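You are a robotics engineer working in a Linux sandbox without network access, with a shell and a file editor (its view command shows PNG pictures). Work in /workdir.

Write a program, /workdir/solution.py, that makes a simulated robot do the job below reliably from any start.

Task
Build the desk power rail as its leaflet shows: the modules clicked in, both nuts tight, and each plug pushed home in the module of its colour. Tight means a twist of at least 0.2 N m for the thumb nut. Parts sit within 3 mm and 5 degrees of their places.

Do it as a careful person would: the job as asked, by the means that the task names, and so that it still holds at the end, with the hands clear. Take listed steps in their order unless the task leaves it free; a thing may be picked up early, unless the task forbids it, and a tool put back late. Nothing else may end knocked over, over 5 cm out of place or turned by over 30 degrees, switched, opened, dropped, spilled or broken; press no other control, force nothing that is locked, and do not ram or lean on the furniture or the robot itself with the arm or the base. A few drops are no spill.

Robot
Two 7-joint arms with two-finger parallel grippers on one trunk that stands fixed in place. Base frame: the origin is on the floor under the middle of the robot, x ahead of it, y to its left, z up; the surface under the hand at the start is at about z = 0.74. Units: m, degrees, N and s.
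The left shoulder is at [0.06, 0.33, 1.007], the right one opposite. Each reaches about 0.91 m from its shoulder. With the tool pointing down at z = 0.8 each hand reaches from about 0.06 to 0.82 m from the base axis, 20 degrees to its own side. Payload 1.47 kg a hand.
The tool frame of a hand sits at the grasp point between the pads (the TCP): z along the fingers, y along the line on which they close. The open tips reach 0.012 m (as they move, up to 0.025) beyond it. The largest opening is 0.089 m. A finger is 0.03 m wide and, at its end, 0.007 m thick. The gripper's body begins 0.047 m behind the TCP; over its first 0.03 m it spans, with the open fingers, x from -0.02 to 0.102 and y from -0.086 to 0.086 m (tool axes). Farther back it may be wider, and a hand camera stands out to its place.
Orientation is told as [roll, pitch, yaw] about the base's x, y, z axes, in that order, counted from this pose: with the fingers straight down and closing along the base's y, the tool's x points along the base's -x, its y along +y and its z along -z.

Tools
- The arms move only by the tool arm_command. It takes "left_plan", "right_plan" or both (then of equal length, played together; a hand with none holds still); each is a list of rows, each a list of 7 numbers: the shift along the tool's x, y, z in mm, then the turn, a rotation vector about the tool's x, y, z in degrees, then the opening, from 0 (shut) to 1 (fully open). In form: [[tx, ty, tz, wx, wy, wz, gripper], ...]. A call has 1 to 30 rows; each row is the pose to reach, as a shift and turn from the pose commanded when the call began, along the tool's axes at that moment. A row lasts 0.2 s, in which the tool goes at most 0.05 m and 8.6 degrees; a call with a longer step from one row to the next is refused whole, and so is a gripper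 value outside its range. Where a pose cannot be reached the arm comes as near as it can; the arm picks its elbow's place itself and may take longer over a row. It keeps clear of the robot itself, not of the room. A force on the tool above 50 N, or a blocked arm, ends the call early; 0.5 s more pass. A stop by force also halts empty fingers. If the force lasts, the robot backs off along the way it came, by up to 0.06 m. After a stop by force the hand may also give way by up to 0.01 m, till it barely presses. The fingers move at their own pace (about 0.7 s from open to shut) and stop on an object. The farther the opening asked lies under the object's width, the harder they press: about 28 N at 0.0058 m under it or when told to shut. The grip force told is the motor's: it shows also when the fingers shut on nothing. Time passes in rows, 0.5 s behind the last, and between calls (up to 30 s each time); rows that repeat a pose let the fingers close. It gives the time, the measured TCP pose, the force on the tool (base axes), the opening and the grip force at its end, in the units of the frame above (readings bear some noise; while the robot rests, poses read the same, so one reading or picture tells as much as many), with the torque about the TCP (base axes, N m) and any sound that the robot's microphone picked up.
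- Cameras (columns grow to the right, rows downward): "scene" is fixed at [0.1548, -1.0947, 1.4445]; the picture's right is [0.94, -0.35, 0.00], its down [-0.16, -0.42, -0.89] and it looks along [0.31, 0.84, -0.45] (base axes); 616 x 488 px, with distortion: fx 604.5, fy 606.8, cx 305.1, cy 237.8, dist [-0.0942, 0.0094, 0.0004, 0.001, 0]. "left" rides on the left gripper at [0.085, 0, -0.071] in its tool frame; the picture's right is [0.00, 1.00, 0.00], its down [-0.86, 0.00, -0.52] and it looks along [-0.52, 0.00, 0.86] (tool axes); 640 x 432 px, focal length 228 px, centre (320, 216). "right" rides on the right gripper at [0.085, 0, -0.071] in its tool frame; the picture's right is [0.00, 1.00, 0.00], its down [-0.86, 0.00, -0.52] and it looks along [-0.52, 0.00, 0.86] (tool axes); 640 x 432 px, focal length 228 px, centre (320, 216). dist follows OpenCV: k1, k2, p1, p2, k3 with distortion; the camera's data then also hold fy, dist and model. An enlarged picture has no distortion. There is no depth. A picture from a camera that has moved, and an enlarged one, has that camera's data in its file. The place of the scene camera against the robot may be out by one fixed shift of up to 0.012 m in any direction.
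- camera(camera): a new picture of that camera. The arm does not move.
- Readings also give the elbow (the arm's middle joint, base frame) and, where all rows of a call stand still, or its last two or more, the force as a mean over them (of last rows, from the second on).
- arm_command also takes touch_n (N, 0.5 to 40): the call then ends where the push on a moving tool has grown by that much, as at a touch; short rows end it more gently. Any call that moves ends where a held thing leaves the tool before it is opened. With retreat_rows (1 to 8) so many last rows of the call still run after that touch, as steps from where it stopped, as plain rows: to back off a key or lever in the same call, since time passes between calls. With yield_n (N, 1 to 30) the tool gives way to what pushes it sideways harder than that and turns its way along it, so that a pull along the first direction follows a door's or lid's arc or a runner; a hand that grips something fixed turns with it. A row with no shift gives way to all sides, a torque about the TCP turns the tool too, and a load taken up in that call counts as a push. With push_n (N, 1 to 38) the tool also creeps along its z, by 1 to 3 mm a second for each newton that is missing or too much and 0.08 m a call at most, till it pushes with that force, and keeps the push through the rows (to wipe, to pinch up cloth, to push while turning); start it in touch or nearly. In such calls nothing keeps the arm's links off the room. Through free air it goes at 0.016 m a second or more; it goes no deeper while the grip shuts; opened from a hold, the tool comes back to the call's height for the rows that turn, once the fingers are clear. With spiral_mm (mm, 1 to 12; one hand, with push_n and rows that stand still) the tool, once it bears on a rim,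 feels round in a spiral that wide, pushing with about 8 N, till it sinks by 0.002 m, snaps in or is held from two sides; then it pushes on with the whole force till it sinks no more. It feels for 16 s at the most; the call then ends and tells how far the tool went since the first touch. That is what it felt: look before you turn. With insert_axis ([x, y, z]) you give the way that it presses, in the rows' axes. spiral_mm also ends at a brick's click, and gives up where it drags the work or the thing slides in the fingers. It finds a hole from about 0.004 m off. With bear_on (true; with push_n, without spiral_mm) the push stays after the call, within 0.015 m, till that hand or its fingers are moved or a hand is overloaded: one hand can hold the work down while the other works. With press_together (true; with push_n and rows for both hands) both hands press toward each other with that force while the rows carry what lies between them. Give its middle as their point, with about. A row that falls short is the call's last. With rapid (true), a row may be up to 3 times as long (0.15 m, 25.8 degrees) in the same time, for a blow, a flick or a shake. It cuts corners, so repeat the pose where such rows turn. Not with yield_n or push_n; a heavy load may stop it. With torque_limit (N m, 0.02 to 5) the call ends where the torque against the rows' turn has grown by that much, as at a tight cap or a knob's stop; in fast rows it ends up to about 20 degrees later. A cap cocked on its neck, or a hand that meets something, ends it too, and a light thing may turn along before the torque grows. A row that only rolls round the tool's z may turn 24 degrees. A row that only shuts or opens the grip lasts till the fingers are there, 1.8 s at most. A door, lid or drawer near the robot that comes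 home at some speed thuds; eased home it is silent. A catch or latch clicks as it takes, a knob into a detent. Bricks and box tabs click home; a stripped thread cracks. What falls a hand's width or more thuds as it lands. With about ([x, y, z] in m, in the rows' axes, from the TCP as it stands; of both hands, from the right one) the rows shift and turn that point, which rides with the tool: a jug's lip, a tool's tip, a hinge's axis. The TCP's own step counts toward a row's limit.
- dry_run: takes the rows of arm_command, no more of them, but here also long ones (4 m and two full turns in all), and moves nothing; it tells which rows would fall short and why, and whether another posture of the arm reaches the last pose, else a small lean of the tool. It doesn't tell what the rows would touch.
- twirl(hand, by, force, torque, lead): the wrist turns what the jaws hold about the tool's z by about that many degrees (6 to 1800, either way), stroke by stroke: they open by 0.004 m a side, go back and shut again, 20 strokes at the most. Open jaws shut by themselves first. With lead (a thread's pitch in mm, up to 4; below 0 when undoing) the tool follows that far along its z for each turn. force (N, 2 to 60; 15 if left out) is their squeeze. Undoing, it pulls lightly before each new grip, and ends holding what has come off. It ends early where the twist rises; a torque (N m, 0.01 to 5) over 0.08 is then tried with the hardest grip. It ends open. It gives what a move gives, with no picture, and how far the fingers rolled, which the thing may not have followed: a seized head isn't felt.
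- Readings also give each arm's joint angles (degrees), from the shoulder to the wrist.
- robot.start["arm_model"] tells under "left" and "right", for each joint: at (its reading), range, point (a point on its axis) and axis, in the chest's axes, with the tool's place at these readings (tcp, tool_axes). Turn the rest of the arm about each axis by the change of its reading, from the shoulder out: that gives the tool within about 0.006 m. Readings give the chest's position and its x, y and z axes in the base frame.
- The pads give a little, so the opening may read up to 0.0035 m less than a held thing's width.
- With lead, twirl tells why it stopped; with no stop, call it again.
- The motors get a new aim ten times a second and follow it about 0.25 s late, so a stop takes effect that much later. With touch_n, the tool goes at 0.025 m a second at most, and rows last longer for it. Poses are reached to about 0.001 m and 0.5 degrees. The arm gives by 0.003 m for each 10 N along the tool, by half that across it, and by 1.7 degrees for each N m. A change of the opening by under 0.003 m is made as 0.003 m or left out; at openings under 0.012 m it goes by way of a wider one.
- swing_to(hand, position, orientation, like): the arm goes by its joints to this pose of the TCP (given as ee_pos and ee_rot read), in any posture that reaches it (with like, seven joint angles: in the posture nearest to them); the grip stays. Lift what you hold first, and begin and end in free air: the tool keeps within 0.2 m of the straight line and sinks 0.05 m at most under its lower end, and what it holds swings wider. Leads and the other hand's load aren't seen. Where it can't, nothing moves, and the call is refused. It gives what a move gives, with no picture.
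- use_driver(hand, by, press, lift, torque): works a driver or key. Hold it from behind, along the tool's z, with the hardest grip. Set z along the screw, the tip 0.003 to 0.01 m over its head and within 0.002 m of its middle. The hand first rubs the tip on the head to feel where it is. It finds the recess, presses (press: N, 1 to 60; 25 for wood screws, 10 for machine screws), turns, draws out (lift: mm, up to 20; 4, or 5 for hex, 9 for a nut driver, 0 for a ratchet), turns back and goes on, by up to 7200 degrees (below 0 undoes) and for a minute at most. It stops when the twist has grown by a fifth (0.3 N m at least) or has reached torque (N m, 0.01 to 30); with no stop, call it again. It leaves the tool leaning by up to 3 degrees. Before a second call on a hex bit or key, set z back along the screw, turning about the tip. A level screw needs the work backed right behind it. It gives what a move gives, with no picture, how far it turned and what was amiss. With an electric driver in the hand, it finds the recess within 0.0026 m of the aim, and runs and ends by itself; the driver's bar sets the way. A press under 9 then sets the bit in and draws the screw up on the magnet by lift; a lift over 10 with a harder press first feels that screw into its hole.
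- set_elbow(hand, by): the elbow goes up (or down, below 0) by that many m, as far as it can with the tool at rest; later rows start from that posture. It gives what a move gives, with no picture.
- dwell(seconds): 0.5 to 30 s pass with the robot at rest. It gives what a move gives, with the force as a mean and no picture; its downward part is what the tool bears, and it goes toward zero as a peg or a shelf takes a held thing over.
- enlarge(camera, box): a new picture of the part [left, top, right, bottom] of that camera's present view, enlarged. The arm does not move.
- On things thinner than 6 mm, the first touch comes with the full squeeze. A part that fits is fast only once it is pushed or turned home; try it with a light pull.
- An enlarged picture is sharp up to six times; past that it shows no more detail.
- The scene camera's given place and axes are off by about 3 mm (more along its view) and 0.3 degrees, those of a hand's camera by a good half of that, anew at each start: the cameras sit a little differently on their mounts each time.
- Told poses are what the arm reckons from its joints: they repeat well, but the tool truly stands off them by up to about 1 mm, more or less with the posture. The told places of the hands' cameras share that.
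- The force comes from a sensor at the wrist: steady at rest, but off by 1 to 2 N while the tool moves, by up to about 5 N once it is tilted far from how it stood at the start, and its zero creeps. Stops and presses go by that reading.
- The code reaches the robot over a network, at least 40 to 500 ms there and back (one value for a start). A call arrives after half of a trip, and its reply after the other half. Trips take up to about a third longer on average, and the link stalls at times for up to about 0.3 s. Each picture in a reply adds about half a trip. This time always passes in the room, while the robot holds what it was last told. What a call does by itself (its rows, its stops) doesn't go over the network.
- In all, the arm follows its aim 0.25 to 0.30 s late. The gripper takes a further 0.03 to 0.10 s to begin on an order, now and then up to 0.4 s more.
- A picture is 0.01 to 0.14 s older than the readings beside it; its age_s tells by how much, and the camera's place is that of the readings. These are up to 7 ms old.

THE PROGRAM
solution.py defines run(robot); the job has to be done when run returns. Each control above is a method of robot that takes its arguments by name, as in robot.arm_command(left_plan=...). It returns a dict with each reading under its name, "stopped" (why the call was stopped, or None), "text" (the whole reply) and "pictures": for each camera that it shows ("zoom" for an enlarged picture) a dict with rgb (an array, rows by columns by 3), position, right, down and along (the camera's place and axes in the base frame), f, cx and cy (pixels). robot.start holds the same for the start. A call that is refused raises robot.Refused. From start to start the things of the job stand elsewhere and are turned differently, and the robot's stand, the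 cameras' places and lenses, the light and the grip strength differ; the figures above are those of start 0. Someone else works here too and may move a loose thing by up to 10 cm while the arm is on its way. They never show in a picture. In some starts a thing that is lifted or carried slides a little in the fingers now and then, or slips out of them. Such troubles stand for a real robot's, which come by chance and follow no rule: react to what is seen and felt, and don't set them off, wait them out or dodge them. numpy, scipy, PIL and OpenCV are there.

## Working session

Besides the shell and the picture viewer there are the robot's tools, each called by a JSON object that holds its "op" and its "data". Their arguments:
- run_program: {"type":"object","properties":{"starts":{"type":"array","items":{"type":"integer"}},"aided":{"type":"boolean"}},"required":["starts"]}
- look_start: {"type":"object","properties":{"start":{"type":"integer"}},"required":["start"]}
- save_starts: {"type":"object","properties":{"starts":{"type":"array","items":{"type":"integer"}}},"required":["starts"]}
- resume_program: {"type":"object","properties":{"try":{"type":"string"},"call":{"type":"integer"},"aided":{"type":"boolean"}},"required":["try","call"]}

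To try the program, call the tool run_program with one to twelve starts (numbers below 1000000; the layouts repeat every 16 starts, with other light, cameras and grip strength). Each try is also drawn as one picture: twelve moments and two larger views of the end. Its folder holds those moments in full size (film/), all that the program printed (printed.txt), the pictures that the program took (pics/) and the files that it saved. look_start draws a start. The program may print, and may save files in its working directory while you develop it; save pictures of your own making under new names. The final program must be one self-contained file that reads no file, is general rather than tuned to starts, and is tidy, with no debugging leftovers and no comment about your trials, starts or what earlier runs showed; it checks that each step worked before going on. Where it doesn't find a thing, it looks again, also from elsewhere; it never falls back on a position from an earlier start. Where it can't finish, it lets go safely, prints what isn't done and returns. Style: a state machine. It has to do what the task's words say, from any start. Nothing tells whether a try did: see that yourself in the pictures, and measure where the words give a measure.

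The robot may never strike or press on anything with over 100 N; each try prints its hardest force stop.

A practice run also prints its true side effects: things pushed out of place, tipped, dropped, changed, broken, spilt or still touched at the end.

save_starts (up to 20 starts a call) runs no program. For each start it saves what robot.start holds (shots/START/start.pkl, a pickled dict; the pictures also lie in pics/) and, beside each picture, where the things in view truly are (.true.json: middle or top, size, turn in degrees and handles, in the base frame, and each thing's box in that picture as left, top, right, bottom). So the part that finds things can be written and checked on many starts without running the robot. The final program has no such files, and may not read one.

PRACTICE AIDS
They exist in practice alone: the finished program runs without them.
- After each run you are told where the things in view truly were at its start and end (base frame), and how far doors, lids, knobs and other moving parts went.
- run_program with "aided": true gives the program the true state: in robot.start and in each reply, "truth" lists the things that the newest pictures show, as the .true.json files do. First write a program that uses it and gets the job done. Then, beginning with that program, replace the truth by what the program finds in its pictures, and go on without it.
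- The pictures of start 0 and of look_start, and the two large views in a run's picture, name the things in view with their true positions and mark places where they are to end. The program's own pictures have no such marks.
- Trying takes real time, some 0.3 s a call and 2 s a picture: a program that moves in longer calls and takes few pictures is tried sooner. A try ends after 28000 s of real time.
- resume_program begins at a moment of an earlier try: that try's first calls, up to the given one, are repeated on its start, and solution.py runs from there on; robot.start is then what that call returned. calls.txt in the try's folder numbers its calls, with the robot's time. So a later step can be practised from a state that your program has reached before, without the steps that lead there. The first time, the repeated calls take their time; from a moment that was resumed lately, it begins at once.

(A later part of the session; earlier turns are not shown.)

```bash
cd /workdir && cat src/d_shape.py src/e_fit.py src/f_kit.py
```

```text
# ------------------------------------------------------------------ shapes

def box(x, y, z):
    """Limits in mm; a single number is a width about the middle."""
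    return np.array([(-v / 2, v / 2) if np.isscalar(v) else v for v in (x, y, z)], float).T * MM


def stroke(a, b, spacing):
    """Points along a segment, with their tangents."""
    a, b = np.asarray(a, float), np.asarray(b, float)
    n = max(2, round(np.linalg.norm(b - a) / spacing))
    return np.hstack([a + np.outer((np.arange(n) + 0.5) / n, b - a), np.tile(unit(b - a), (n, 1))])


def ring(x, y, z, diameter, n=16):
    """Points of a level circle (mm), with their tangents."""
    t = (np.arange(n) + 0.5) * 2 * np.pi / n
    out = np.column_stack([np.cos(t), np.sin(t), 0 * t])
    return np.hstack([(np.array([x, y, z]) + out * diameter / 2) * MM, np.cross(Z, out)])


def frame(x, y, z, spacing=2 * MM):
    """Points of a level rectangle (mm), with their tangents."""
    (x0, y0, _), (x1, y1, _) = box(x, y, 0)
    corners = [(x0, y0, z * MM), (x1, y0, z * MM), (x1, y1, z * MM), (x0, y1, z * MM)]
    return np.vstack([stroke(corners[i - 1], corners[i], spacing) for i in range(4)])


def box_edges(limits, spacing):
    parts = []
    for axis in range(3):
        others = [i for i in range(3) if i != axis]
        for sides in itertools.product((0, 1), repeat=2):
            ends = limits.copy()
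            ends[:, others] = limits[sides, others]
            parts.append(stroke(*ends, spacing))
    return np.vstack(parts)


def lengthwise(half, y, z, spacing=4 * MM):
    """The two lines along x at plus and minus y (mm)."""
    return np.vstack([stroke(np.array([-half, s * y, z]) * MM, np.array([half, s * y, z]) * MM, spacing) for s in (-1, 1)])


def crosswise(places, half, z, spacing=2.5 * MM):
    """Lines along y at these x (mm)."""
    return np.vstack([stroke(np.array([x, -half, z]) * MM, np.array([x, half, z]) * MM, spacing) for x in places])


def corners(limits):
    return np.array(list(itertools.product(*np.transpose(limits))))


class Shape:
    """Boxes and upright cylinders, with the edges by which they are recognised.

    `marks` are further edges; a `bare` shape has no others on its boxes. With `rounding`
    the first box has round edges, of which only the silhouette shows.
    """

    def __init__(self, boxes=(), drums=(), marks=(), bare=False, rounding=0.0, spacing=2.5 * MM):
        self.boxes = np.reshape(boxes, (-1, 2, 3))
        self.drums = np.reshape(drums, (-1, 2, 3))
        self.solids = np.concatenate([self.boxes, self.drums])
        self.bounds = np.array([self.solids[:, 0].min(axis=0), self.solids[:, 1].max(axis=0)])
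        self.middle = self.bounds.mean(axis=0)
        self.radius = np.linalg.norm(self.bounds[1] - self.middle)
        self.rounding, self.spacing, self.sketches = rounding, spacing, {}
        rims = [ring(*d.mean(axis=0)[:2] / MM, z / MM, (d[1, 0] - d[0, 0]) / MM, 24) for d in self.drums for z in d[:, 2]]
        self.hull = np.vstack([corners(b) for b in self.boxes] + [r[:, :3] for r in rims])
        lines = [np.zeros((0, 6)), *marks]
        if rounding:
            self.core = box_edges(self.boxes[0] + [[rounding], [-rounding]], spacing / 2)
            self.solids[0] += [[0.3 * rounding], [-0.3 * rounding]]
        if not bare:
            lines += [box_edges(b, spacing) for b in self.boxes[bool(rounding):]] + rims
        self.lines = np.vstack(lines)

    def hides(self, eye, points, grow=-0.05 * MM):
        """Which points a solid hides from the eye (all in the shape's frame)."""
        way = (eye - points)[:, None] + 1e-12
        low, high = self.solids[:, 0] - grow, self.solids[:, 1] + grow
        a, b = (low - points[:, None]) / way, (high - points[:, None]) / way
        enter, leave = np.minimum(a, b).max(axis=2), np.maximum(a, b).min(axis=2)
        for i in range(len(self.boxes), len(self.solids)):
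            off, flat = points[:, :2] - self.solids[i].mean(axis=0)[:2], way[:, 0, :2]
            nearest = -(off * flat).sum(axis=1) / (flat ** 2).sum(axis=1)
            room = ((high[i, 0] - low[i, 0]) / 2) ** 2 - ((off + nearest[:, None] * flat) ** 2).sum(axis=1)
            half = np.sqrt(np.maximum(room, 0) / (flat ** 2).sum(axis=1))
            enter[:, i], leave[:, i] = np.maximum(enter[:, i], nearest - half), np.minimum(leave[:, i], nearest + half)
        return (np.maximum(enter, 0) < np.minimum(leave, 1)).any(axis=1)

    def edges(self, eye):
        """The edge points that are seen from the eye, with their tangents."""
        lines = [self.lines]
        for low, high in self.drums:
            middle, r = (low + high) / 2, (high[0] - low[0]) / 2
            toward = (eye - middle) * [1, 1, 0] + [1e-9, 0, 0]
            cos = r / max(np.linalg.norm(toward), r)
            for side in (-1, 1):
                at = middle + r * (cos * unit(toward) + side * np.sqrt(1 - cos ** 2) * np.cross(Z, unit(toward)))
                lines.append(stroke([*at[:2], low[2]], [*at[:2], high[2]], self.spacing))
        lines = np.vstack(lines)
        lines = lines[~self.hides(eye, lines[:, :3])]
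        if self.rounding:
            points, tangents = self.core[:, :3], self.core[:, 3:]
            outward = np.sign(points - self.boxes[0].mean(axis=0)) * (1 - np.abs(tangents))
            normals = unit(np.cross(tangents, eye - points) + 1e-12)
            normals *= np.sign((normals * outward).sum(axis=1, keepdims=True))
            silhouette = np.hstack([points + normals * self.rounding, tangents])
            lines = np.vstack([lines, silhouette[(normals * outward > -1e-6).all(axis=1)]])
        return lines

    def sketch(self, eye):
        """A thinned set of the edges, kept for each rough direction of view."""
        key = tuple(np.round(6 * unit(eye - self.middle)))
        if key not in self.sketches:
            self.sketches[key] = self.edges(self.middle + (0.22 + 2 * self.radius) * unit(key))[::2]
        return self.sketches[key]

    def lowest(self, T):
        return apply(T, self.hull)[:, 2].min()

    def resting(self, R, place, level):
        """The pose with this rotation whose middle is over the place and foot at the level."""
        return pose([*(place[:2] - (R @ self.middle)[:2]), level - (self.hull @ R[2]).min()], R)


class Assembly:
    """(Shape, pose) pairs that are fixed to one another, fitted as one by their edges round a point."""

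    def __init__(self, members, middle, reach):
        self.members, self.middle, self.reach = members, middle, reach

    def edges(self, eye):
        found = []
        for k, (shape, T) in enumerate(self.members):
            lines = shape.edges(apply(inverse(T), eye))
            lines = np.hstack([apply(T, lines[:, :3]), lines[:, 3:] @ T[:3, :3].T])
            lines = lines[np.linalg.norm(lines[:, :3] - self.middle, axis=1) < self.reach]
            for other, S in self.members[:k] + self.members[k + 1:]:
                back = inverse(S)
                lines = lines[~other.hides(apply(back, eye), apply(back, lines[:, :3]), -0.3 * MM)]
            found.append(lines)
        return np.vstack(found)


# ---------------------------------------------------- fitting shapes to edges

class EdgeField:
    """Measures how far the nearest edge of a picture lies from expected edge points."""

    def __init__(self, picture):
        self.picture, self.levels = picture, {}

    def level(self, k):
        """The picture at 1 / 2**k of its size, and the slope that its grain alone gives."""
        if k not in self.levels:
            image = cv2.pyrDown(self.level(k - 1)[0]) if k else \
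                cv2.GaussianBlur(self.picture.rgb.astype(np.float32), (0, 0), 0.8)
            slope = np.linalg.norm(image[::3, 2:] - image[::3, :-2], axis=2) / 2
            self.levels[k] = image, float(np.percentile(slope, 35))
        return self.levels[k]

    def search(self, pixels, normals, reach):
        """Offsets along the normals (pixels) and the strengths (0 to 1) of the edges there."""
        k = int(np.clip(np.log2(max(reach, 1) / 3.5), 0, 3))
        image, grain = self.level(k)
        n = int(np.clip(np.ceil(reach / 2 ** k), 2, 9)) + 2
        steps = np.arange(-n, n + 1)
        grid = (pixels[:, None, None] / 2 ** k + steps[:, None] * normals[:, None, None]
                + np.array([-2.0, 0, 2])[:, None, None] * (normals[:, ::-1] * [1, -1])[:, None, None])
        grid = grid.reshape(len(pixels), -1, 2).astype(np.float32)
        values = cv2.remap(image, grid, None, cv2.INTER_LINEAR, borderMode=cv2.BORDER_REPLICATE)
        values = values.reshape(len(pixels), 3, -1, 3)
        across = values.mean(axis=1)
        slope = np.linalg.norm(across[:, 2:] - across[:, :-2], axis=2) / 2
        along = np.linalg.norm(values[:, 2, 2:-2] - values[:, 0, 2:-2], axis=2) / 4
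        before, peak, after = slope[:, :-2], slope[:, 1:-1], slope[:, 2:]
        offsets = (steps[2:-2] + np.clip(0.5 * (after - before) / (2 * peak - before - after + 1e-6), -0.5, 0.5)) * 2 ** k
        clear = np.maximum(peak - 1.5 * along - grain, 0) * ((peak >= before) & (peak >= after))
        strength = clear / (clear + 1.0 + grain)
        best = np.argmax(strength * np.exp(-(offsets / reach) ** 2 * 1.5), axis=1)
        rows = np.arange(len(pixels))
        return offsets[rows, best], strength[rows, best]


def no_screens(picture):
    return ()


def unscreened(picture, points, screens):
    """Which points lie in the picture and behind none of its (shape, pose, margin) screens."""
    pixels = picture.project(points)
    keep = ((pixels > 4) & (pixels < picture.size - 5)).all(axis=1)
    for screen, S, margin in screens(picture):
        back = inverse(S)
        keep[keep] = ~screen.hides(apply(back, picture.eye), apply(back, points[keep]), margin)
    return keep


def visible_edges(shape, T, picture, screens):
    lines = shape.edges(apply(inverse(T), picture.eye))
    return lines[unscreened(picture, apply(T, lines[:, :3]), screens)]


def measure(lines, T, picture, reach):
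    """For each edge point: its miss (m), the edge's strength and the way that a shift acts."""
    points, tangents = apply(T, lines[:, :3]), lines[:, 3:] @ T[:3, :3].T
    pixels = picture.project(points)
    run = picture.project(points + tangents * MM) - pixels
    normals = unit(run[:, ::-1] * [1, -1] + 1e-9)
    scale = ((points - picture.eye) @ picture.camera[:3, 2]) / picture.f
    offsets, strength = picture.field.search(pixels, normals, reach / np.median(scale))
    slant = ((pixels - picture.centre) * normals).sum(axis=1, keepdims=True) / picture.f
    ways = np.hstack([normals, -slant]) @ picture.camera[:3, :3].T
    length = np.minimum(np.linalg.norm(run, axis=1) * scale / MM, 1)
    return offsets * scale, strength, ways, length


WIDE, NEAR, FINE = (4, 4, 3, 2, 1.4, 1, 0.7), (2.5, 1.8, 1.2, 0.8, 0.6, 0.6), (1.0, 0.7, 0.6, 0.6)


def fit(shape, T, pictures, reaches=NEAR, leeway=None, screens=no_screens, axes=np.eye(3)):
    """Move the shape from pose T onto the pictures' edges.

    `reaches` are the search widths of the rounds (mm). `leeway` (mm and degrees, along
    `axes`) ties the result to T. Gives the pose and the share of edges that were found.
    """
    start, pivot = T, shape.middle
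    leeway = np.array([20] * 3 + [40] * 3 if leeway is None else leeway) * np.repeat([MM, np.pi / 180], 3)
    tie = np.kron(np.eye(2), axes.T) / leeway[:, None]
    pixel = min(np.linalg.norm(apply(T, pivot) - p.eye) / p.f for p in pictures)
    for i, reach in enumerate(np.maximum(np.array(reaches) * MM, 1.3 * min(pixel, MM))):
        if i % 3 == 0 or i == len(reaches) - 1:
            seen = [(p, visible_edges(shape, T, p, screens)) for p in pictures]
            seen = [(p, lines) for p, lines in seen if len(lines)]
        if not seen:
            return T, 0.0
        miss, strength, ways, length = map(np.concatenate, zip(*(measure(l, T, p, reach) for p, l in seen)))
        levers = (np.vstack([l[:, :3] for _, l in seen]) - pivot) @ T[:3, :3].T
        J = np.hstack([ways, np.cross(levers, ways)])
        drift = np.concatenate([apply(start, pivot) - apply(T, pivot), np.radians(rotvec(start[:3, :3] @ T[:3, :3].T))])
        step = np.zeros(6)
        for width in reach * np.array([1.0, 0.5, 0.35]):
            weight = length * strength / (1 + ((miss - J @ step) / width) ** 2) ** 2 / (1.5 * reach) ** 2
            step = np.linalg.solve((J.T * weight) @ J + tie.T @ tie, (J.T * weight) @ miss + tie.T @ tie @ drift)
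        R = Rotation.from_rotvec(step[3:]).as_matrix() @ T[:3, :3]
        T = pose(apply(T, pivot) + step[:3] - R @ pivot, R)
    found = strength * np.exp(-((miss - J @ step) / (0.6 * reach)) ** 2)
    return T, float(found @ length / length.sum())


# ------------------------------------------------------ the kit and its bench
# Sizes are in mm. The rail's frame lies on the board under the rail's middle, with x
# leading away from the mains end and y toward the leaflet. A part's frame lies under
# its middle and has the rail's axes once the part is in its place.

RAIL_GUESS = pose([0.55, 0, 0.758], turn(Z, -90))
TABLE, FLOOR, WALL_TOP, STUD_X, STUD_TOP = -18.0, 5.0, 16.0, 181.0, 43.0
MODULE_HEIGHT, BLOCK_HEIGHT, PLATE, HOLDER_TOP, HOLDER_Y = 28.0, 22.0, 3.0, 20.0, 180.0
RIDGES = (-161, -115, -69, -23, 23, 46, 69, 92, 115, 138, 161)

RAIL = Shape(
    boxes=[box(400, (s * 23, s * 26)[::s], (0, 13.4)) for s in (-1, 1)]
    + [box(400, (s * 24.5, s * 26)[::s], (0, 15.8)) for s in (-1, 1)],
    drums=[box((s * STUD_X - 3, s * STUD_X + 3), 6, (FLOOR, STUD_TOP - 1)) for s in (-1, 1)],
    marks=[crosswise([x + s * 1.77 for x in RIDGES for s in (-1, 1)], 21, FLOOR),
           *(lengthwise(196, y, z) for y, z in ((23, FLOOR), (23, 13.4), (24.5, 15.8), (26, 15.8))),
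           *(ring(s * STUD_X, 0, STUD_TOP, 4, 12) for s in (-1, 1))],
    bare=True)

NESTED_RAIL = Shape(
    boxes=[*RAIL.boxes, *(box(420, (s * 26.4, s * 37)[::s], (0, 7.4)) for s in (-1, 1)),
           *(box((s * 200.7, s * 210.2)[::s], 74, (0, 7.4)) for s in (-1, 1))],
    drums=RAIL.drums,
    marks=[RAIL.lines, crosswise([-210.2, -200.7, 200.7, 210.2], 22, 7.4), lengthwise(196, 37, 7.4)],
    bare=True)

FASCIA = Shape(
    boxes=[box(400, (s * 20.4, s * 26)[::s], (8, 11)) for s in (-1, 1)]
    + [box(400, (s * 23, s * 26)[::s], (0, 8)) for s in (-1, 1)]
    + [box((s * 162, s * 200)[::s], 52, (8, 11)) for s in (-1, 1)],
    marks=[lengthwise(198, 26, 11), lengthwise(198, 26, 0), lengthwise(160, 20.4, 11),
           crosswise([-200, 200], 24, 11, 1.5 * MM), crosswise([-162, 162], 19, 11, 1.5 * MM),
           *(ring(s * STUD_X, 0, 11, 8) for s in (-1, 1))],
    bare=True)

BLOCK = Shape([box(33.5, 44.5, (2.2, BLOCK_HEIGHT)), box(30, 41, (0, 2.2))], marks=[ring(0, 0, z, 7.6) for z in (0, BLOCK_HEIGHT)])
NUT = Shape(drums=[box(25.2, 25.2, (5, 15)), box(14, 14, (0, 5))], marks=[ring(0, 0, z, 6.5) for z in (0, 15)])


def module(width, marks=(), extra=()):
    return Shape([box(width - 0.8, 44.8, (0.1, 21.6)), box(width, 39.3, (9.3, MODULE_HEIGHT)), *extra], marks=marks)


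def port(x, y):
    return module(22.2, [frame(x, y, MODULE_HEIGHT)])


def plug(x, y, height, rounding, pin):
    return Shape([box(x, y, (0, height)), pin], rounding=rounding * MM)


SOCKET = module(44.9, [ring(0, 0, MODULE_HEIGHT, 34.6, 40), *(ring(0, y, MODULE_HEIGHT, 5.4, 10) for y in (-9.5, 9.5))])
SWITCH = module(44.9, extra=[box(15.4, 25.4, (MODULE_HEIGHT, 31.6))])
CHARGER = Shape([box(24, 35.9, (0, 34.1))], [box(4, (y - 2, y + 2), (-16, 0)) for y in (-9.5, 9.5)], rounding=3.3 * MM)

# Hue (degrees) and strength of each colour, on log channel ratios against a neutral grey.
COLOURS = {"red": (6, 1.05), "orange": (56, 1.1), "yellow": (82, 1.15), "gold": (77, 1.2),
           "green": (142, 0.87), "blue": (233, 0.72), "purple": (300, 0.67)}


class Part:
    """One loose thing of the kit: what it is, where it belongs and where it was last seen."""

    def __init__(self, name, kind, colour, shape, x, z, label=None, stand=None):
        self.name, self.kind, self.colour, self.shape = name, kind, colour, shape
        self.seat = pose(np.array([x, 0, z]) * MM)
        self.label, self.stand, self.looks = label, stand, (shape, colour)
        self.pose = self.last_seen = None
        self.placed = self.fast = self.sure_of_way = False

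    @property
    def middle(self):
        return apply(self.pose, self.shape.middle)

    def forget(self):
        if self.pose is not None:
            self.last_seen, self.pose = self.middle, None


def leaflet_parts():
    """The parts in the order of the leaflet's steps."""
    top = FLOOR + MODULE_HEIGHT
    plate = FLOOR + BLOCK_HEIGHT + PLATE
    return [
        Part("switch module", "module", "black", SWITCH, -138, FLOOR),
        Part("first white socket module", "module", "white", SOCKET, -92, FLOOR),
        Part("second white socket module", "module", "white", SOCKET, -46, FLOOR),
        Part("red socket module", "module", "red", SOCKET, 0, FLOOR, label="middle"),
        Part("blank module", "module", "white", module(22.2), 34.5, FLOOR),
        Part("usb module", "module", "orange", port(5.8, 13.3), 57.5, FLOOR, label="end"),
        Part("phone module", "module", "yellow", port(7.8, 10.4), 80.5, FLOOR, label="end"),
        Part("network module", "module", "blue", port(9.2, 12.9), 103.5, FLOOR, label="end"),
        Part("audio module", "module", "green", module(22.2, [ring(0, 0, MODULE_HEIGHT, 4, 10)]), 126.5, FLOOR, label="end"),
        Part("video module", "module", "purple", port(5.8, 15.3), 149.5, FLOOR, label="end"),
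        Part("first end block", "block", "grey", BLOCK, -STUD_X, FLOOR),
        Part("second end block", "block", "grey", BLOCK, STUD_X, FLOOR),
        Part("fascia", "fascia", "grey", FASCIA, 0, plate - 11),
        Part("first thumb nut", "nut", "gold", NUT, -STUD_X, plate),
        Part("second thumb nut", "nut", "gold", NUT, STUD_X, plate),
        Part("red charger", "plug", "red", CHARGER, 0, top, stand=-300),
        Part("usb stick", "plug", "orange", plug(8.9, 17.6, 27.3, 2.5, box(4.5, 12, (-10, 0))), 57.5, top, stand=-240),
        Part("network tester", "plug", "blue", plug(13.3, 15.4, 29.1, 1.9, box(8, 11.6, (-12, 0))), 103.5, top, stand=-185),
        Part("video stick", "plug", "purple", plug(11.5, 25.5, 40.6, 2.7, box(4.5, 14, (-10, 0))), 149.5, top, stand=-130),
    ]


BOARD = Shape([box((-386, 390), (-76, 243), (-60, 0))], bare=True)
HOLDER = Shape([box((-325, -110), (155, 205), (0, HOLDER_TOP))])
CHANNEL = Shape([*NESTED_RAIL.boxes, box(400, 46, (0, FLOOR))], RAIL.drums, bare=True)
CLOTH = Shape([box((-800, -412), (-140, 235), (-60, TABLE + 4))], bare=True)
FURNITURE = Shape([box((-800, 540), (-335, 258), (-80, TABLE)), box((560, 900), (-230, 300), (-80, 130))], bare=True)
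LEAFLET = Shape([box(1400, (0, 420), (-40, 0))], bare=True)
LEAFLET_FOOT = pose(np.array([0, 256, TABLE]) * MM, turn(X, 60))
SEARCH_AREA = box((-560, 545), (-320, 256), 2000)


def tip_depth(gap):
    """How far the finger tips reach beyond the TCP at this opening."""
    return np.sqrt(0.055 ** 2 - (0.035465 - (FULL_GAP - gap) / 2) ** 2) - 0.030039


def finger_boxes(gap, opening=None):
    """Pad, finger and two links on each side, over all gaps from `gap` up to `opening`."""
    opening = gap if opening is None else opening
    inner, outer, tip, back = gap / MM / 2, opening / MM / 2, tip_depth(gap) / MM - 1, tip_depth(opening) / MM - 1
    sizes = [(32.6, 0, 6.5, -38, 0), (17, 6, 12, -42, -7.5), (26, 0, 30, -70, -42), (26, 30, 48, -90, -53)]
    return np.array([box(x, (s * (inner + y0), s * (outer + y1))[::s], (back + z0, tip + z1))
                     for x, y0, y1, z0, z1 in sizes for s in (-1, 1)])


HAND_BOXES = np.array([box((-23, 29), 104, (-85, -47)), box(76, 104, (-160, -85)), box((-58, -30), 38, (-124, -82)),
                       box((73, 109), 50, (-102, -66)), box((30, 85), 30, (-130, -90)), box(100, 100, (-280, -160))])


def finger_shape(gap):
    return Shape([*finger_boxes(gap), box((-23, 29), 104, (-70, -47))], bare=True)


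FINGER_TIPS = Shape([box(1, 1, (-60, -59))], bare=True, marks=[
    stroke(np.array(a) * [MM, s * MM, MM], np.array(b) * [MM, s * MM, MM], spacing * MM) for s in (-1, 1)
    for a, b, spacing in (((16.3, 50.8, -2), (16.3, 50.8, 8), 0.5), ((15.3, 47.2, 10.6), (15.3, 49.8, 10.6), 0.15),
                          ((-11, 44.4, 11), (11, 44.4, 11), 1.0), ((-15, 44.4, -8), (-15, 44.4, 7), 0.8))])
```

```bash
cd /workdir && cat src/g_sight.py
```

```text
# ------------------------------------------------------------ finding things

BOARD_TINT = np.array([0.21, 0.29])
WAYS = 8
FACES_UP = [np.eye(3), turn(X, 180), turn(Y, 90), turn(X, 90)]
LYING, STANDING = (20, 20, 0.7, 0.5, 0.5, 40), (2, 2, 0.5, 0.7, 0.7, 2)


def ramp(value, low, high):
    return np.clip((value - low) / (high - low), 0, 1)


def tones(rgb, balance):
    """Log brightness and the two log channel ratios."""
    log = np.log(np.asarray(rgb, np.float32) + 2)
    return log.mean(axis=-1), log[..., :2] - log[..., 1:] - balance


def likeness(colour, tint):
    """How well tints agree with a colour's hue; white, grey and black are all neutral."""
    strength = np.linalg.norm(tint, axis=-1)
    if colour not in COLOURS:
        return 1 - ramp(strength, *((0.07, 0.17) if colour == "white" else (0.12, 0.24)))
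    hue, full = COLOURS[colour]
    off = (np.degrees(np.arctan2(tint[..., 1], tint[..., 0])) - hue + 180) % 360 - 180
    warm = 40 < hue < 100
    return (1 - ramp(np.abs(off), *((9, 17) if warm else (20, 35)))) * ramp(strength / full, *((0.5, 0.7) if warm else (0.25, 0.5)))


def sample(picture, points):
    """The colours at those of the points that the picture shows."""
    pixels = np.round(picture.project(points)).astype(int)
    pixels = pixels[((pixels >= 0) & (pixels < picture.size)).all(axis=1)]
    return picture.field.level(0)[0][pixels[:, 1], pixels[:, 0]]


def covered(picture, things):
    """A mask of the pixels on these (shape, pose) pairs."""
    mask = np.zeros(picture.size[::-1], np.uint8)
    for shape, T in things:
        for solid in shape.solids:
            outline = np.clip(picture.project(apply(T, corners(solid))), -5000, 5000).astype(np.int32)
            cv2.fillConvexPoly(mask, cv2.convexHull(outline), 255)
    return mask


class Plan:
    """A picture redrawn on a level grid round a centre; rows run along the base's x."""

    def __init__(self, picture, centre, half, cell, hidden=()):
        self.picture, self.centre, self.cell = picture, np.asarray(centre), cell
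        self.half = np.round(np.broadcast_to(half, 2) / cell).astype(int)
        steps = np.meshgrid(*(np.arange(-n, n + 1) * cell for n in self.half), 0.0, indexing="ij")
        self.points = self.centre + np.stack(steps, axis=-1)[:, :, 0]
        self.pixels = picture.project(self.points).astype(np.float32)
        pixel = np.linalg.norm(picture.eye - self.centre) / picture.f
        smooth = cv2.GaussianBlur(picture.rgb.astype(np.float32), (0, 0), float(np.clip(0.45 * cell / pixel, 0.5, 4)))
        self.image = cv2.remap(smooth, self.pixels, None, cv2.INTER_LINEAR, borderMode=cv2.BORDER_REPLICATE)
        self.seen = self.clear_of([(picture.fingers, picture.tool), *hidden])
        self.shade, self.tint = tones(self.image, picture.balance)

    def contrast(self):
        """Log brightness against the wider surroundings."""
        shade = np.clip(self.shade * 40, 0, 255).astype(np.uint8)
        return (shade - cv2.medianBlur(shade, 51).astype(np.float32)) / 40

    def clear_of(self, things):
        free = cv2.remap(255 - covered(self.picture, things), self.pixels, None, cv2.INTER_NEAREST)
        return cv2.erode(free, np.ones((3, 3), np.uint8)) > 0

    def cells(self, points):
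        eye = self.picture.eye
        flat = (points - eye)[:, :2] * ((self.centre[2] - eye[2]) / (points[:, 2:] - eye[2]))
        return (eye[:2] + flat - self.centre[:2]) / self.cell + self.half

    def edge_layers(self):
        """For each direction of an edge, how strongly one passes near each cell."""
        gx, gy = (cv2.Sobel(self.image, cv2.CV_32F, *order, scale=1 / 8) for order in ((0, 1), (1, 0)))
        xx, xy, yy = (gx * gx).sum(axis=2), (gx * gy).sum(axis=2), (gy * gy).sum(axis=2)
        slope, way = np.sqrt(np.hypot(xx - yy, 2 * xy)), np.arctan2(2 * xy, xx - yy)
        grain = np.median(slope[self.seen]) if self.seen.any() else 1.0
        clear = np.maximum(slope - 1.5 * grain, 0) * self.seen
        strength = clear / (clear + 2 + 2 * grain)
        layers = [strength * (0.5 - 0.5 * np.cos(way - 2 * np.pi * k / WAYS)) ** 5 for k in range(WAYS)]
        layers = np.array([cv2.GaussianBlur(layer.astype(np.float32), (0, 0), 1.0) for layer in layers])
        return layers - 0.7 * layers.mean(axis=0)


def match(shape, poses, plans, reach, colour=None):
    """Slide each pose level by up to `reach`; gives (score, pose) pairs, the best first."""
    cell = plans[0].cell
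    n = np.round(np.broadcast_to(reach, 2) / cell).astype(int)
    windows = []
    for plan in plans:
        paint = likeness(colour, plan.tint) * plan.seen if colour else 0 * plan.shade
        layers = np.concatenate([plan.edge_layers(), [cv2.blur(paint.astype(np.float32), (3, 3))]])
        windows.append(np.lib.stride_tricks.sliding_window_view(layers, 2 * n + 1, axis=(1, 2)))
    inner = shape.middle + 0.6 * (corners(shape.bounds) - shape.middle)
    found = []
    for T in poses:
        total, back = 0, inverse(T)
        for plan, window in zip(plans, windows):
            lines = shape.sketch(apply(back, plan.picture.eye))
            at, ahead, inside = (plan.cells(apply(T, p)) for p in (lines[:, :3], lines[:, :3] + lines[:, 3:] * cell, inner))
            run = ahead - at
            way = np.round(np.arctan2(run[:, 1], run[:, 0]) / np.pi * WAYS).astype(int) % WAYS
            weight = np.minimum(np.hypot(*run.T), 1)
            weight = np.concatenate([weight / weight.sum(), np.full(8, 0.3 / 8)]).astype(np.float32)
            i, j = np.clip(np.round(np.vstack([at, inside])).astype(int) - n, 0, np.array(window.shape[1:3]) - 1).T
            total = total + np.tensordot(weight, window[np.append(way, [WAYS] * 8), i, j], 1)
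        best = np.unravel_index(np.argmax(total), total.shape)
        found.append((float(total[best]) / len(plans), shifted(T, [*((best - n) * cell), 0])))
    return sorted(found, key=first, reverse=True)


def spread(count):
    """Directions spread evenly over the sphere."""
    z, round_ = 1 - (2 * np.arange(count) + 1) / count, np.arange(count) * np.pi * (3 - 5 ** 0.5)
    return np.column_stack([np.sqrt(1 - z * z) * np.cos(round_), np.sqrt(1 - z * z) * np.sin(round_), z])


def attitudes(part, flat):
    """Rotations in which a part may lie: on a face, or in any way at all."""
    if part.kind == "nut":
        return FACES_UP[:2] + [turn(Z, yaw) @ FACES_UP[2] for yaw in range(0, 360, 15)] if flat else \
            [align(Z, axis) for axis in spread(200)]
    if flat:
        return [turn(Z, yaw) @ R for k, R in enumerate(FACES_UP) for yaw in range(0, 180 if k < 2 else 360, 10)]
    return [align(Z, axis) @ turn(Z, spin) for axis in spread(220) if axis[2] > 0 for spin in range(0, 180, 14)]


def lookalikes(part, T):
    """The poses in which the part fills about the same space."""
    size = part.shape.bounds[1] - part.shape.bounds[0]
    turns = [np.eye(3), turn(X, 180)]
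    if part.kind != "nut" and abs(size[0] - size[1]) < 3 * MM:
        turns += [R @ turn(Z, 90) for R in turns]
    return [T @ pose(part.shape.middle - R @ part.shape.middle, R) for R in turns]


def distinct(found, part, count):
    """The best poses that differ from one another."""
    kept = []
    for _, T in found:
        axes = [2] if part.kind == "nut" else [0, 1, 2]
        if not any(np.abs((T[:3, axes] * K[:3, axes]).sum(axis=0)).min() > 0.96
                   and np.linalg.norm(apply(T, part.shape.middle) - apply(K, part.shape.middle)) < 7 * MM for K in kept):
            kept.append(T)
            if len(kept) == count:
                break
    return kept


def painted(part, T, pictures, screens=no_screens):
    """How well the colour where the part should show agrees with its own (0 to 1)."""
    shape, shares, shades = part.shape, [], []
    core = max(shape.solids, key=lambda solid: np.prod(solid[1] - solid[0]))
    steps = np.vstack([scale * spread(40) for scale in (0.45, 0.8)])
    inner = apply(T, core.mean(axis=0) + steps * (core[1] - core[0]) / 2)
    around = apply(T, shape.middle) + np.vstack([ring(0, 0, 0, 2 * shape.radius / MM + d, 40)[:, :3] for d in (30, 50)])
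    for picture in pictures:
        inside, outside = sample(picture, inner[unscreened(picture, inner, screens)]), sample(picture, around)
        if len(inside) > 20:
            shade, tint = tones(inside, picture.balance)
            share = likeness(part.colour, tint)
            if part.shape is SWITCH:
                shade, share = np.percentile(shade, 30), np.maximum(share, likeness("red", tint) * (share.mean() > 0.2))
            shares.append(share.mean())
            if len(outside) > 8:
                shades.append(np.median(shade) - np.median(tones(outside, 0)[0]))
    shade = np.mean(shades) if shades else None
    bright = 1.0 if shade is None else {"white": ramp(shade, -0.15, 0.1), "black": 1 - ramp(shade, -0.35, -0.1),
                                        "grey": 1 - ramp(shade, 0.15, 0.35)}.get(part.colour, 1.0)
    return float(np.mean(shares) * bright) if shares else 0.0


def outlined(shape, T, pictures, screens):
    """The share of the shape's outline across which the colour changes."""
    changes = []
    for picture in pictures:
        points = apply(T, shape.hull)
        loop = points[cv2.convexHull(picture.project(points).astype(np.float32), returnPoints=False)[:, 0]]
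        way = np.append(0, np.cumsum(np.linalg.norm(np.roll(loop, -1, axis=0) - loop, axis=1)))
        marks = np.linspace(0, way[-1], 60, endpoint=False)
        loop = np.column_stack([np.interp(marks, way, np.append(values, values[0])) for values in loop.T])
        toward = unit(picture.eye - loop)
        across = unit(np.cross(np.roll(loop, 1, axis=0) - np.roll(loop, -1, axis=0), toward))
        sides = [loop + (side * 2.5 * across + 3 * toward) * MM for side in (-1, 1)]
        keep = unscreened(picture, sides[0], screens) & unscreened(picture, sides[1], screens)
        a, b = (np.log(sample(picture, side[keep]) + 4) for side in sides)
        changes += list(ramp(np.linalg.norm(a - b, axis=1), 0.07, 0.2))
    return sum(changes) / (len(changes) + 2)


def lying_flat(shape, T, levels):
    """The nearest pose in which the shape lies on one of its faces on one of the levels."""
    R = T[:3, :3]
    ups = [R[:, 2], unit(Z - R[2, 2] * R[:, 2] + 1e-9)] if shape is NUT else R.T
    up = max(ups, key=lambda axis: abs(axis[2]))
    R, middle = align(up * np.sign(up[2]), Z) @ R, apply(T, shape.middle)
    return min((shape.resting(R, middle, level) for level in levels),
               key=lambda flat: abs(apply(flat, shape.middle)[2] - middle[2]))


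def settle(part, T, pictures, levels, screens):
    """Fit a part freely and as lying flat, which wins unless it fits worse; gives (score, pose)."""
    shape = part.shape
    flat, flat_score = fit(shape, lying_flat(shape, T, levels), pictures, WIDE[2:] + FINE, LYING, screens)
    T, score = fit(shape, T, pictures, WIDE[2:] + FINE, screens=screens)
    score, T = max((flat_score, flat), (0.9 * score, T), key=first)
    score *= ramp(painted(part, T, pictures, screens), *((0.5, 0.92) if part.colour == "white" else (0.1, 0.7)))
    score *= 0.3 + 0.7 * ramp(outlined(shape, T, pictures, screens), 0.55, 0.88)
    return float(score * ramp(shape.lowest(T) - min(levels), -9 * MM, -4 * MM)), T


def likeliest(shape, found, pictures):
    """Of (score, pose) pairs the best, with a bonus for explaining more edges."""
    def merit(pair):
        return pair[0] * sum(len(shape.edges(apply(inverse(pair[1]), p.eye))) for p in pictures) ** 0.25
    return max(found, key=merit)


def recognise(part, pictures, place, levels, screens=no_screens, reach=18 * MM, good=0.55):
    """Search round a place for the part, resting on one of the levels; gives (score, pose)."""
    shape = part.shape
    centre = [*place[:2], np.mean(levels) + 12 * MM]
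    plans = [Plan(picture, centre, shape.radius + reach + 35 * MM, 1.3 * MM) for picture in pictures]
    found = []
    for flat in (True, False):
        poses = [shape.resting(R, place, level) for R in attitudes(part, flat) for level in levels]
        rough = [fit(shape, T, pictures, WIDE, screens=screens)[::-1]
                 for T in distinct(match(shape, poses, plans, reach, part.colour), part, 5 if flat else 10)]
        for T in distinct(sorted(rough, key=first, reverse=True), part, 2):
            found.append(likeliest(shape, [settle(part, V, pictures, levels, screens) for V in lookalikes(part, T)], pictures))
        if max(found, key=first)[0] > good:
            break
    return likeliest(shape, found, pictures)


def tidy(part, T):
    """Of the poses that look alike, the one that is most nearly upright."""
    if part.kind == "block" and T[2, 2] < 0:
        return lookalikes(part, T)[1]
    if part.kind == "nut" and abs(T[2, 2]) < 0.999:
        level = unit(np.cross(Z, T[:3, 2]))
        return pose(T[:3, 3], np.column_stack([level, np.cross(T[:3, 2], level), T[:3, 2]]))
    return T


def held_pose(part, hold, picture):
    """Fit a part between the fingers, where it may have slid or turned; gives (score, pose)."""
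    shape, axes = part.shape, picture.tool[:3, :3]
    along = 0.01 if part.kind == "fascia" else 1.0

    def fingers(_):
        return [(picture.fingers, picture.tool, -0.3 * MM)]

    expected = picture.tool @ inverse(hold)
    T, score = fit(shape, expected, [picture], NEAR, (along, 0.4, 1, 0.5, 1.5, 0.5), fingers, axes)
    found = [(1.15 * score, T)]
    for shift, spin in itertools.product((0, 5, 10), (0, -12, 12)):
        start = picture.tool @ pose(shift * MM * Z, turn(Y, spin * min(1.0, 0.03 / shape.radius))) @ inverse(hold)
        T, _ = fit(shape, start, [picture], WIDE, (6 * along, 0.4, 6, 0.5, 12, 0.5), fingers, axes)
        found.append(fit(shape, T, [picture], FINE, (2 * along, 0.2, 2, 0.3, 3, 0.3), fingers, axes)[::-1])
    return max(found, key=first)


def top_face(part, T, picture, x, y):
    """The brightness over a patch (mm) of a module's top, scaled to the patch's median."""
    steps = np.meshgrid(np.arange(*x, 0.25), np.arange(*y, 0.25)[::-1], MODULE_HEIGHT)
    pixels = picture.project(apply(T, np.stack(steps, axis=-1)[:, :, 0] * MM)).astype(np.float32)
    patch = cv2.remap(picture.field.level(0)[0], pixels, None, cv2.INTER_LINEAR).mean(axis=2)
    return patch / (np.median(patch) + 1) - 1


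def label_evidence(part, T, picture):
    """How much the module's label looks as it should in this pose."""
    if part.label == "end":
        return float(np.abs(top_face(part, T, picture, (-7, 7), (-16.5, -11.5))).mean())
    word = np.zeros((60, 120), np.uint8)
    cv2.putText(word, "UPS", (5, 45), cv2.FONT_HERSHEY_SIMPLEX, 1.5, 255, 6)
    x, y, width, height = cv2.boundingRect(word)
    word = cv2.resize(word[y:y + height, x:x + width].astype(np.float32), (54, 22), interpolation=cv2.INTER_AREA)
    patch = top_face(part, T, picture, (-9, 9), (-4.5, 4.5))
    return float(cv2.matchTemplate(patch, cv2.GaussianBlur(word, (0, 0), 1.0), cv2.TM_CCOEFF_NORMED).max())


def right_way_round(part, T, pictures):
    """Of the two poses half a turn apart, the one that has the label right; None if it is not seen."""
    facing = [p for p in pictures if angle(T[:3, 2], p.eye - T[:3, 3]) < 55]
    if not facing:
        return None
    return max((T, T @ HALF_TURN), key=lambda way: sum(label_evidence(part, way, p) for p in facing))
```

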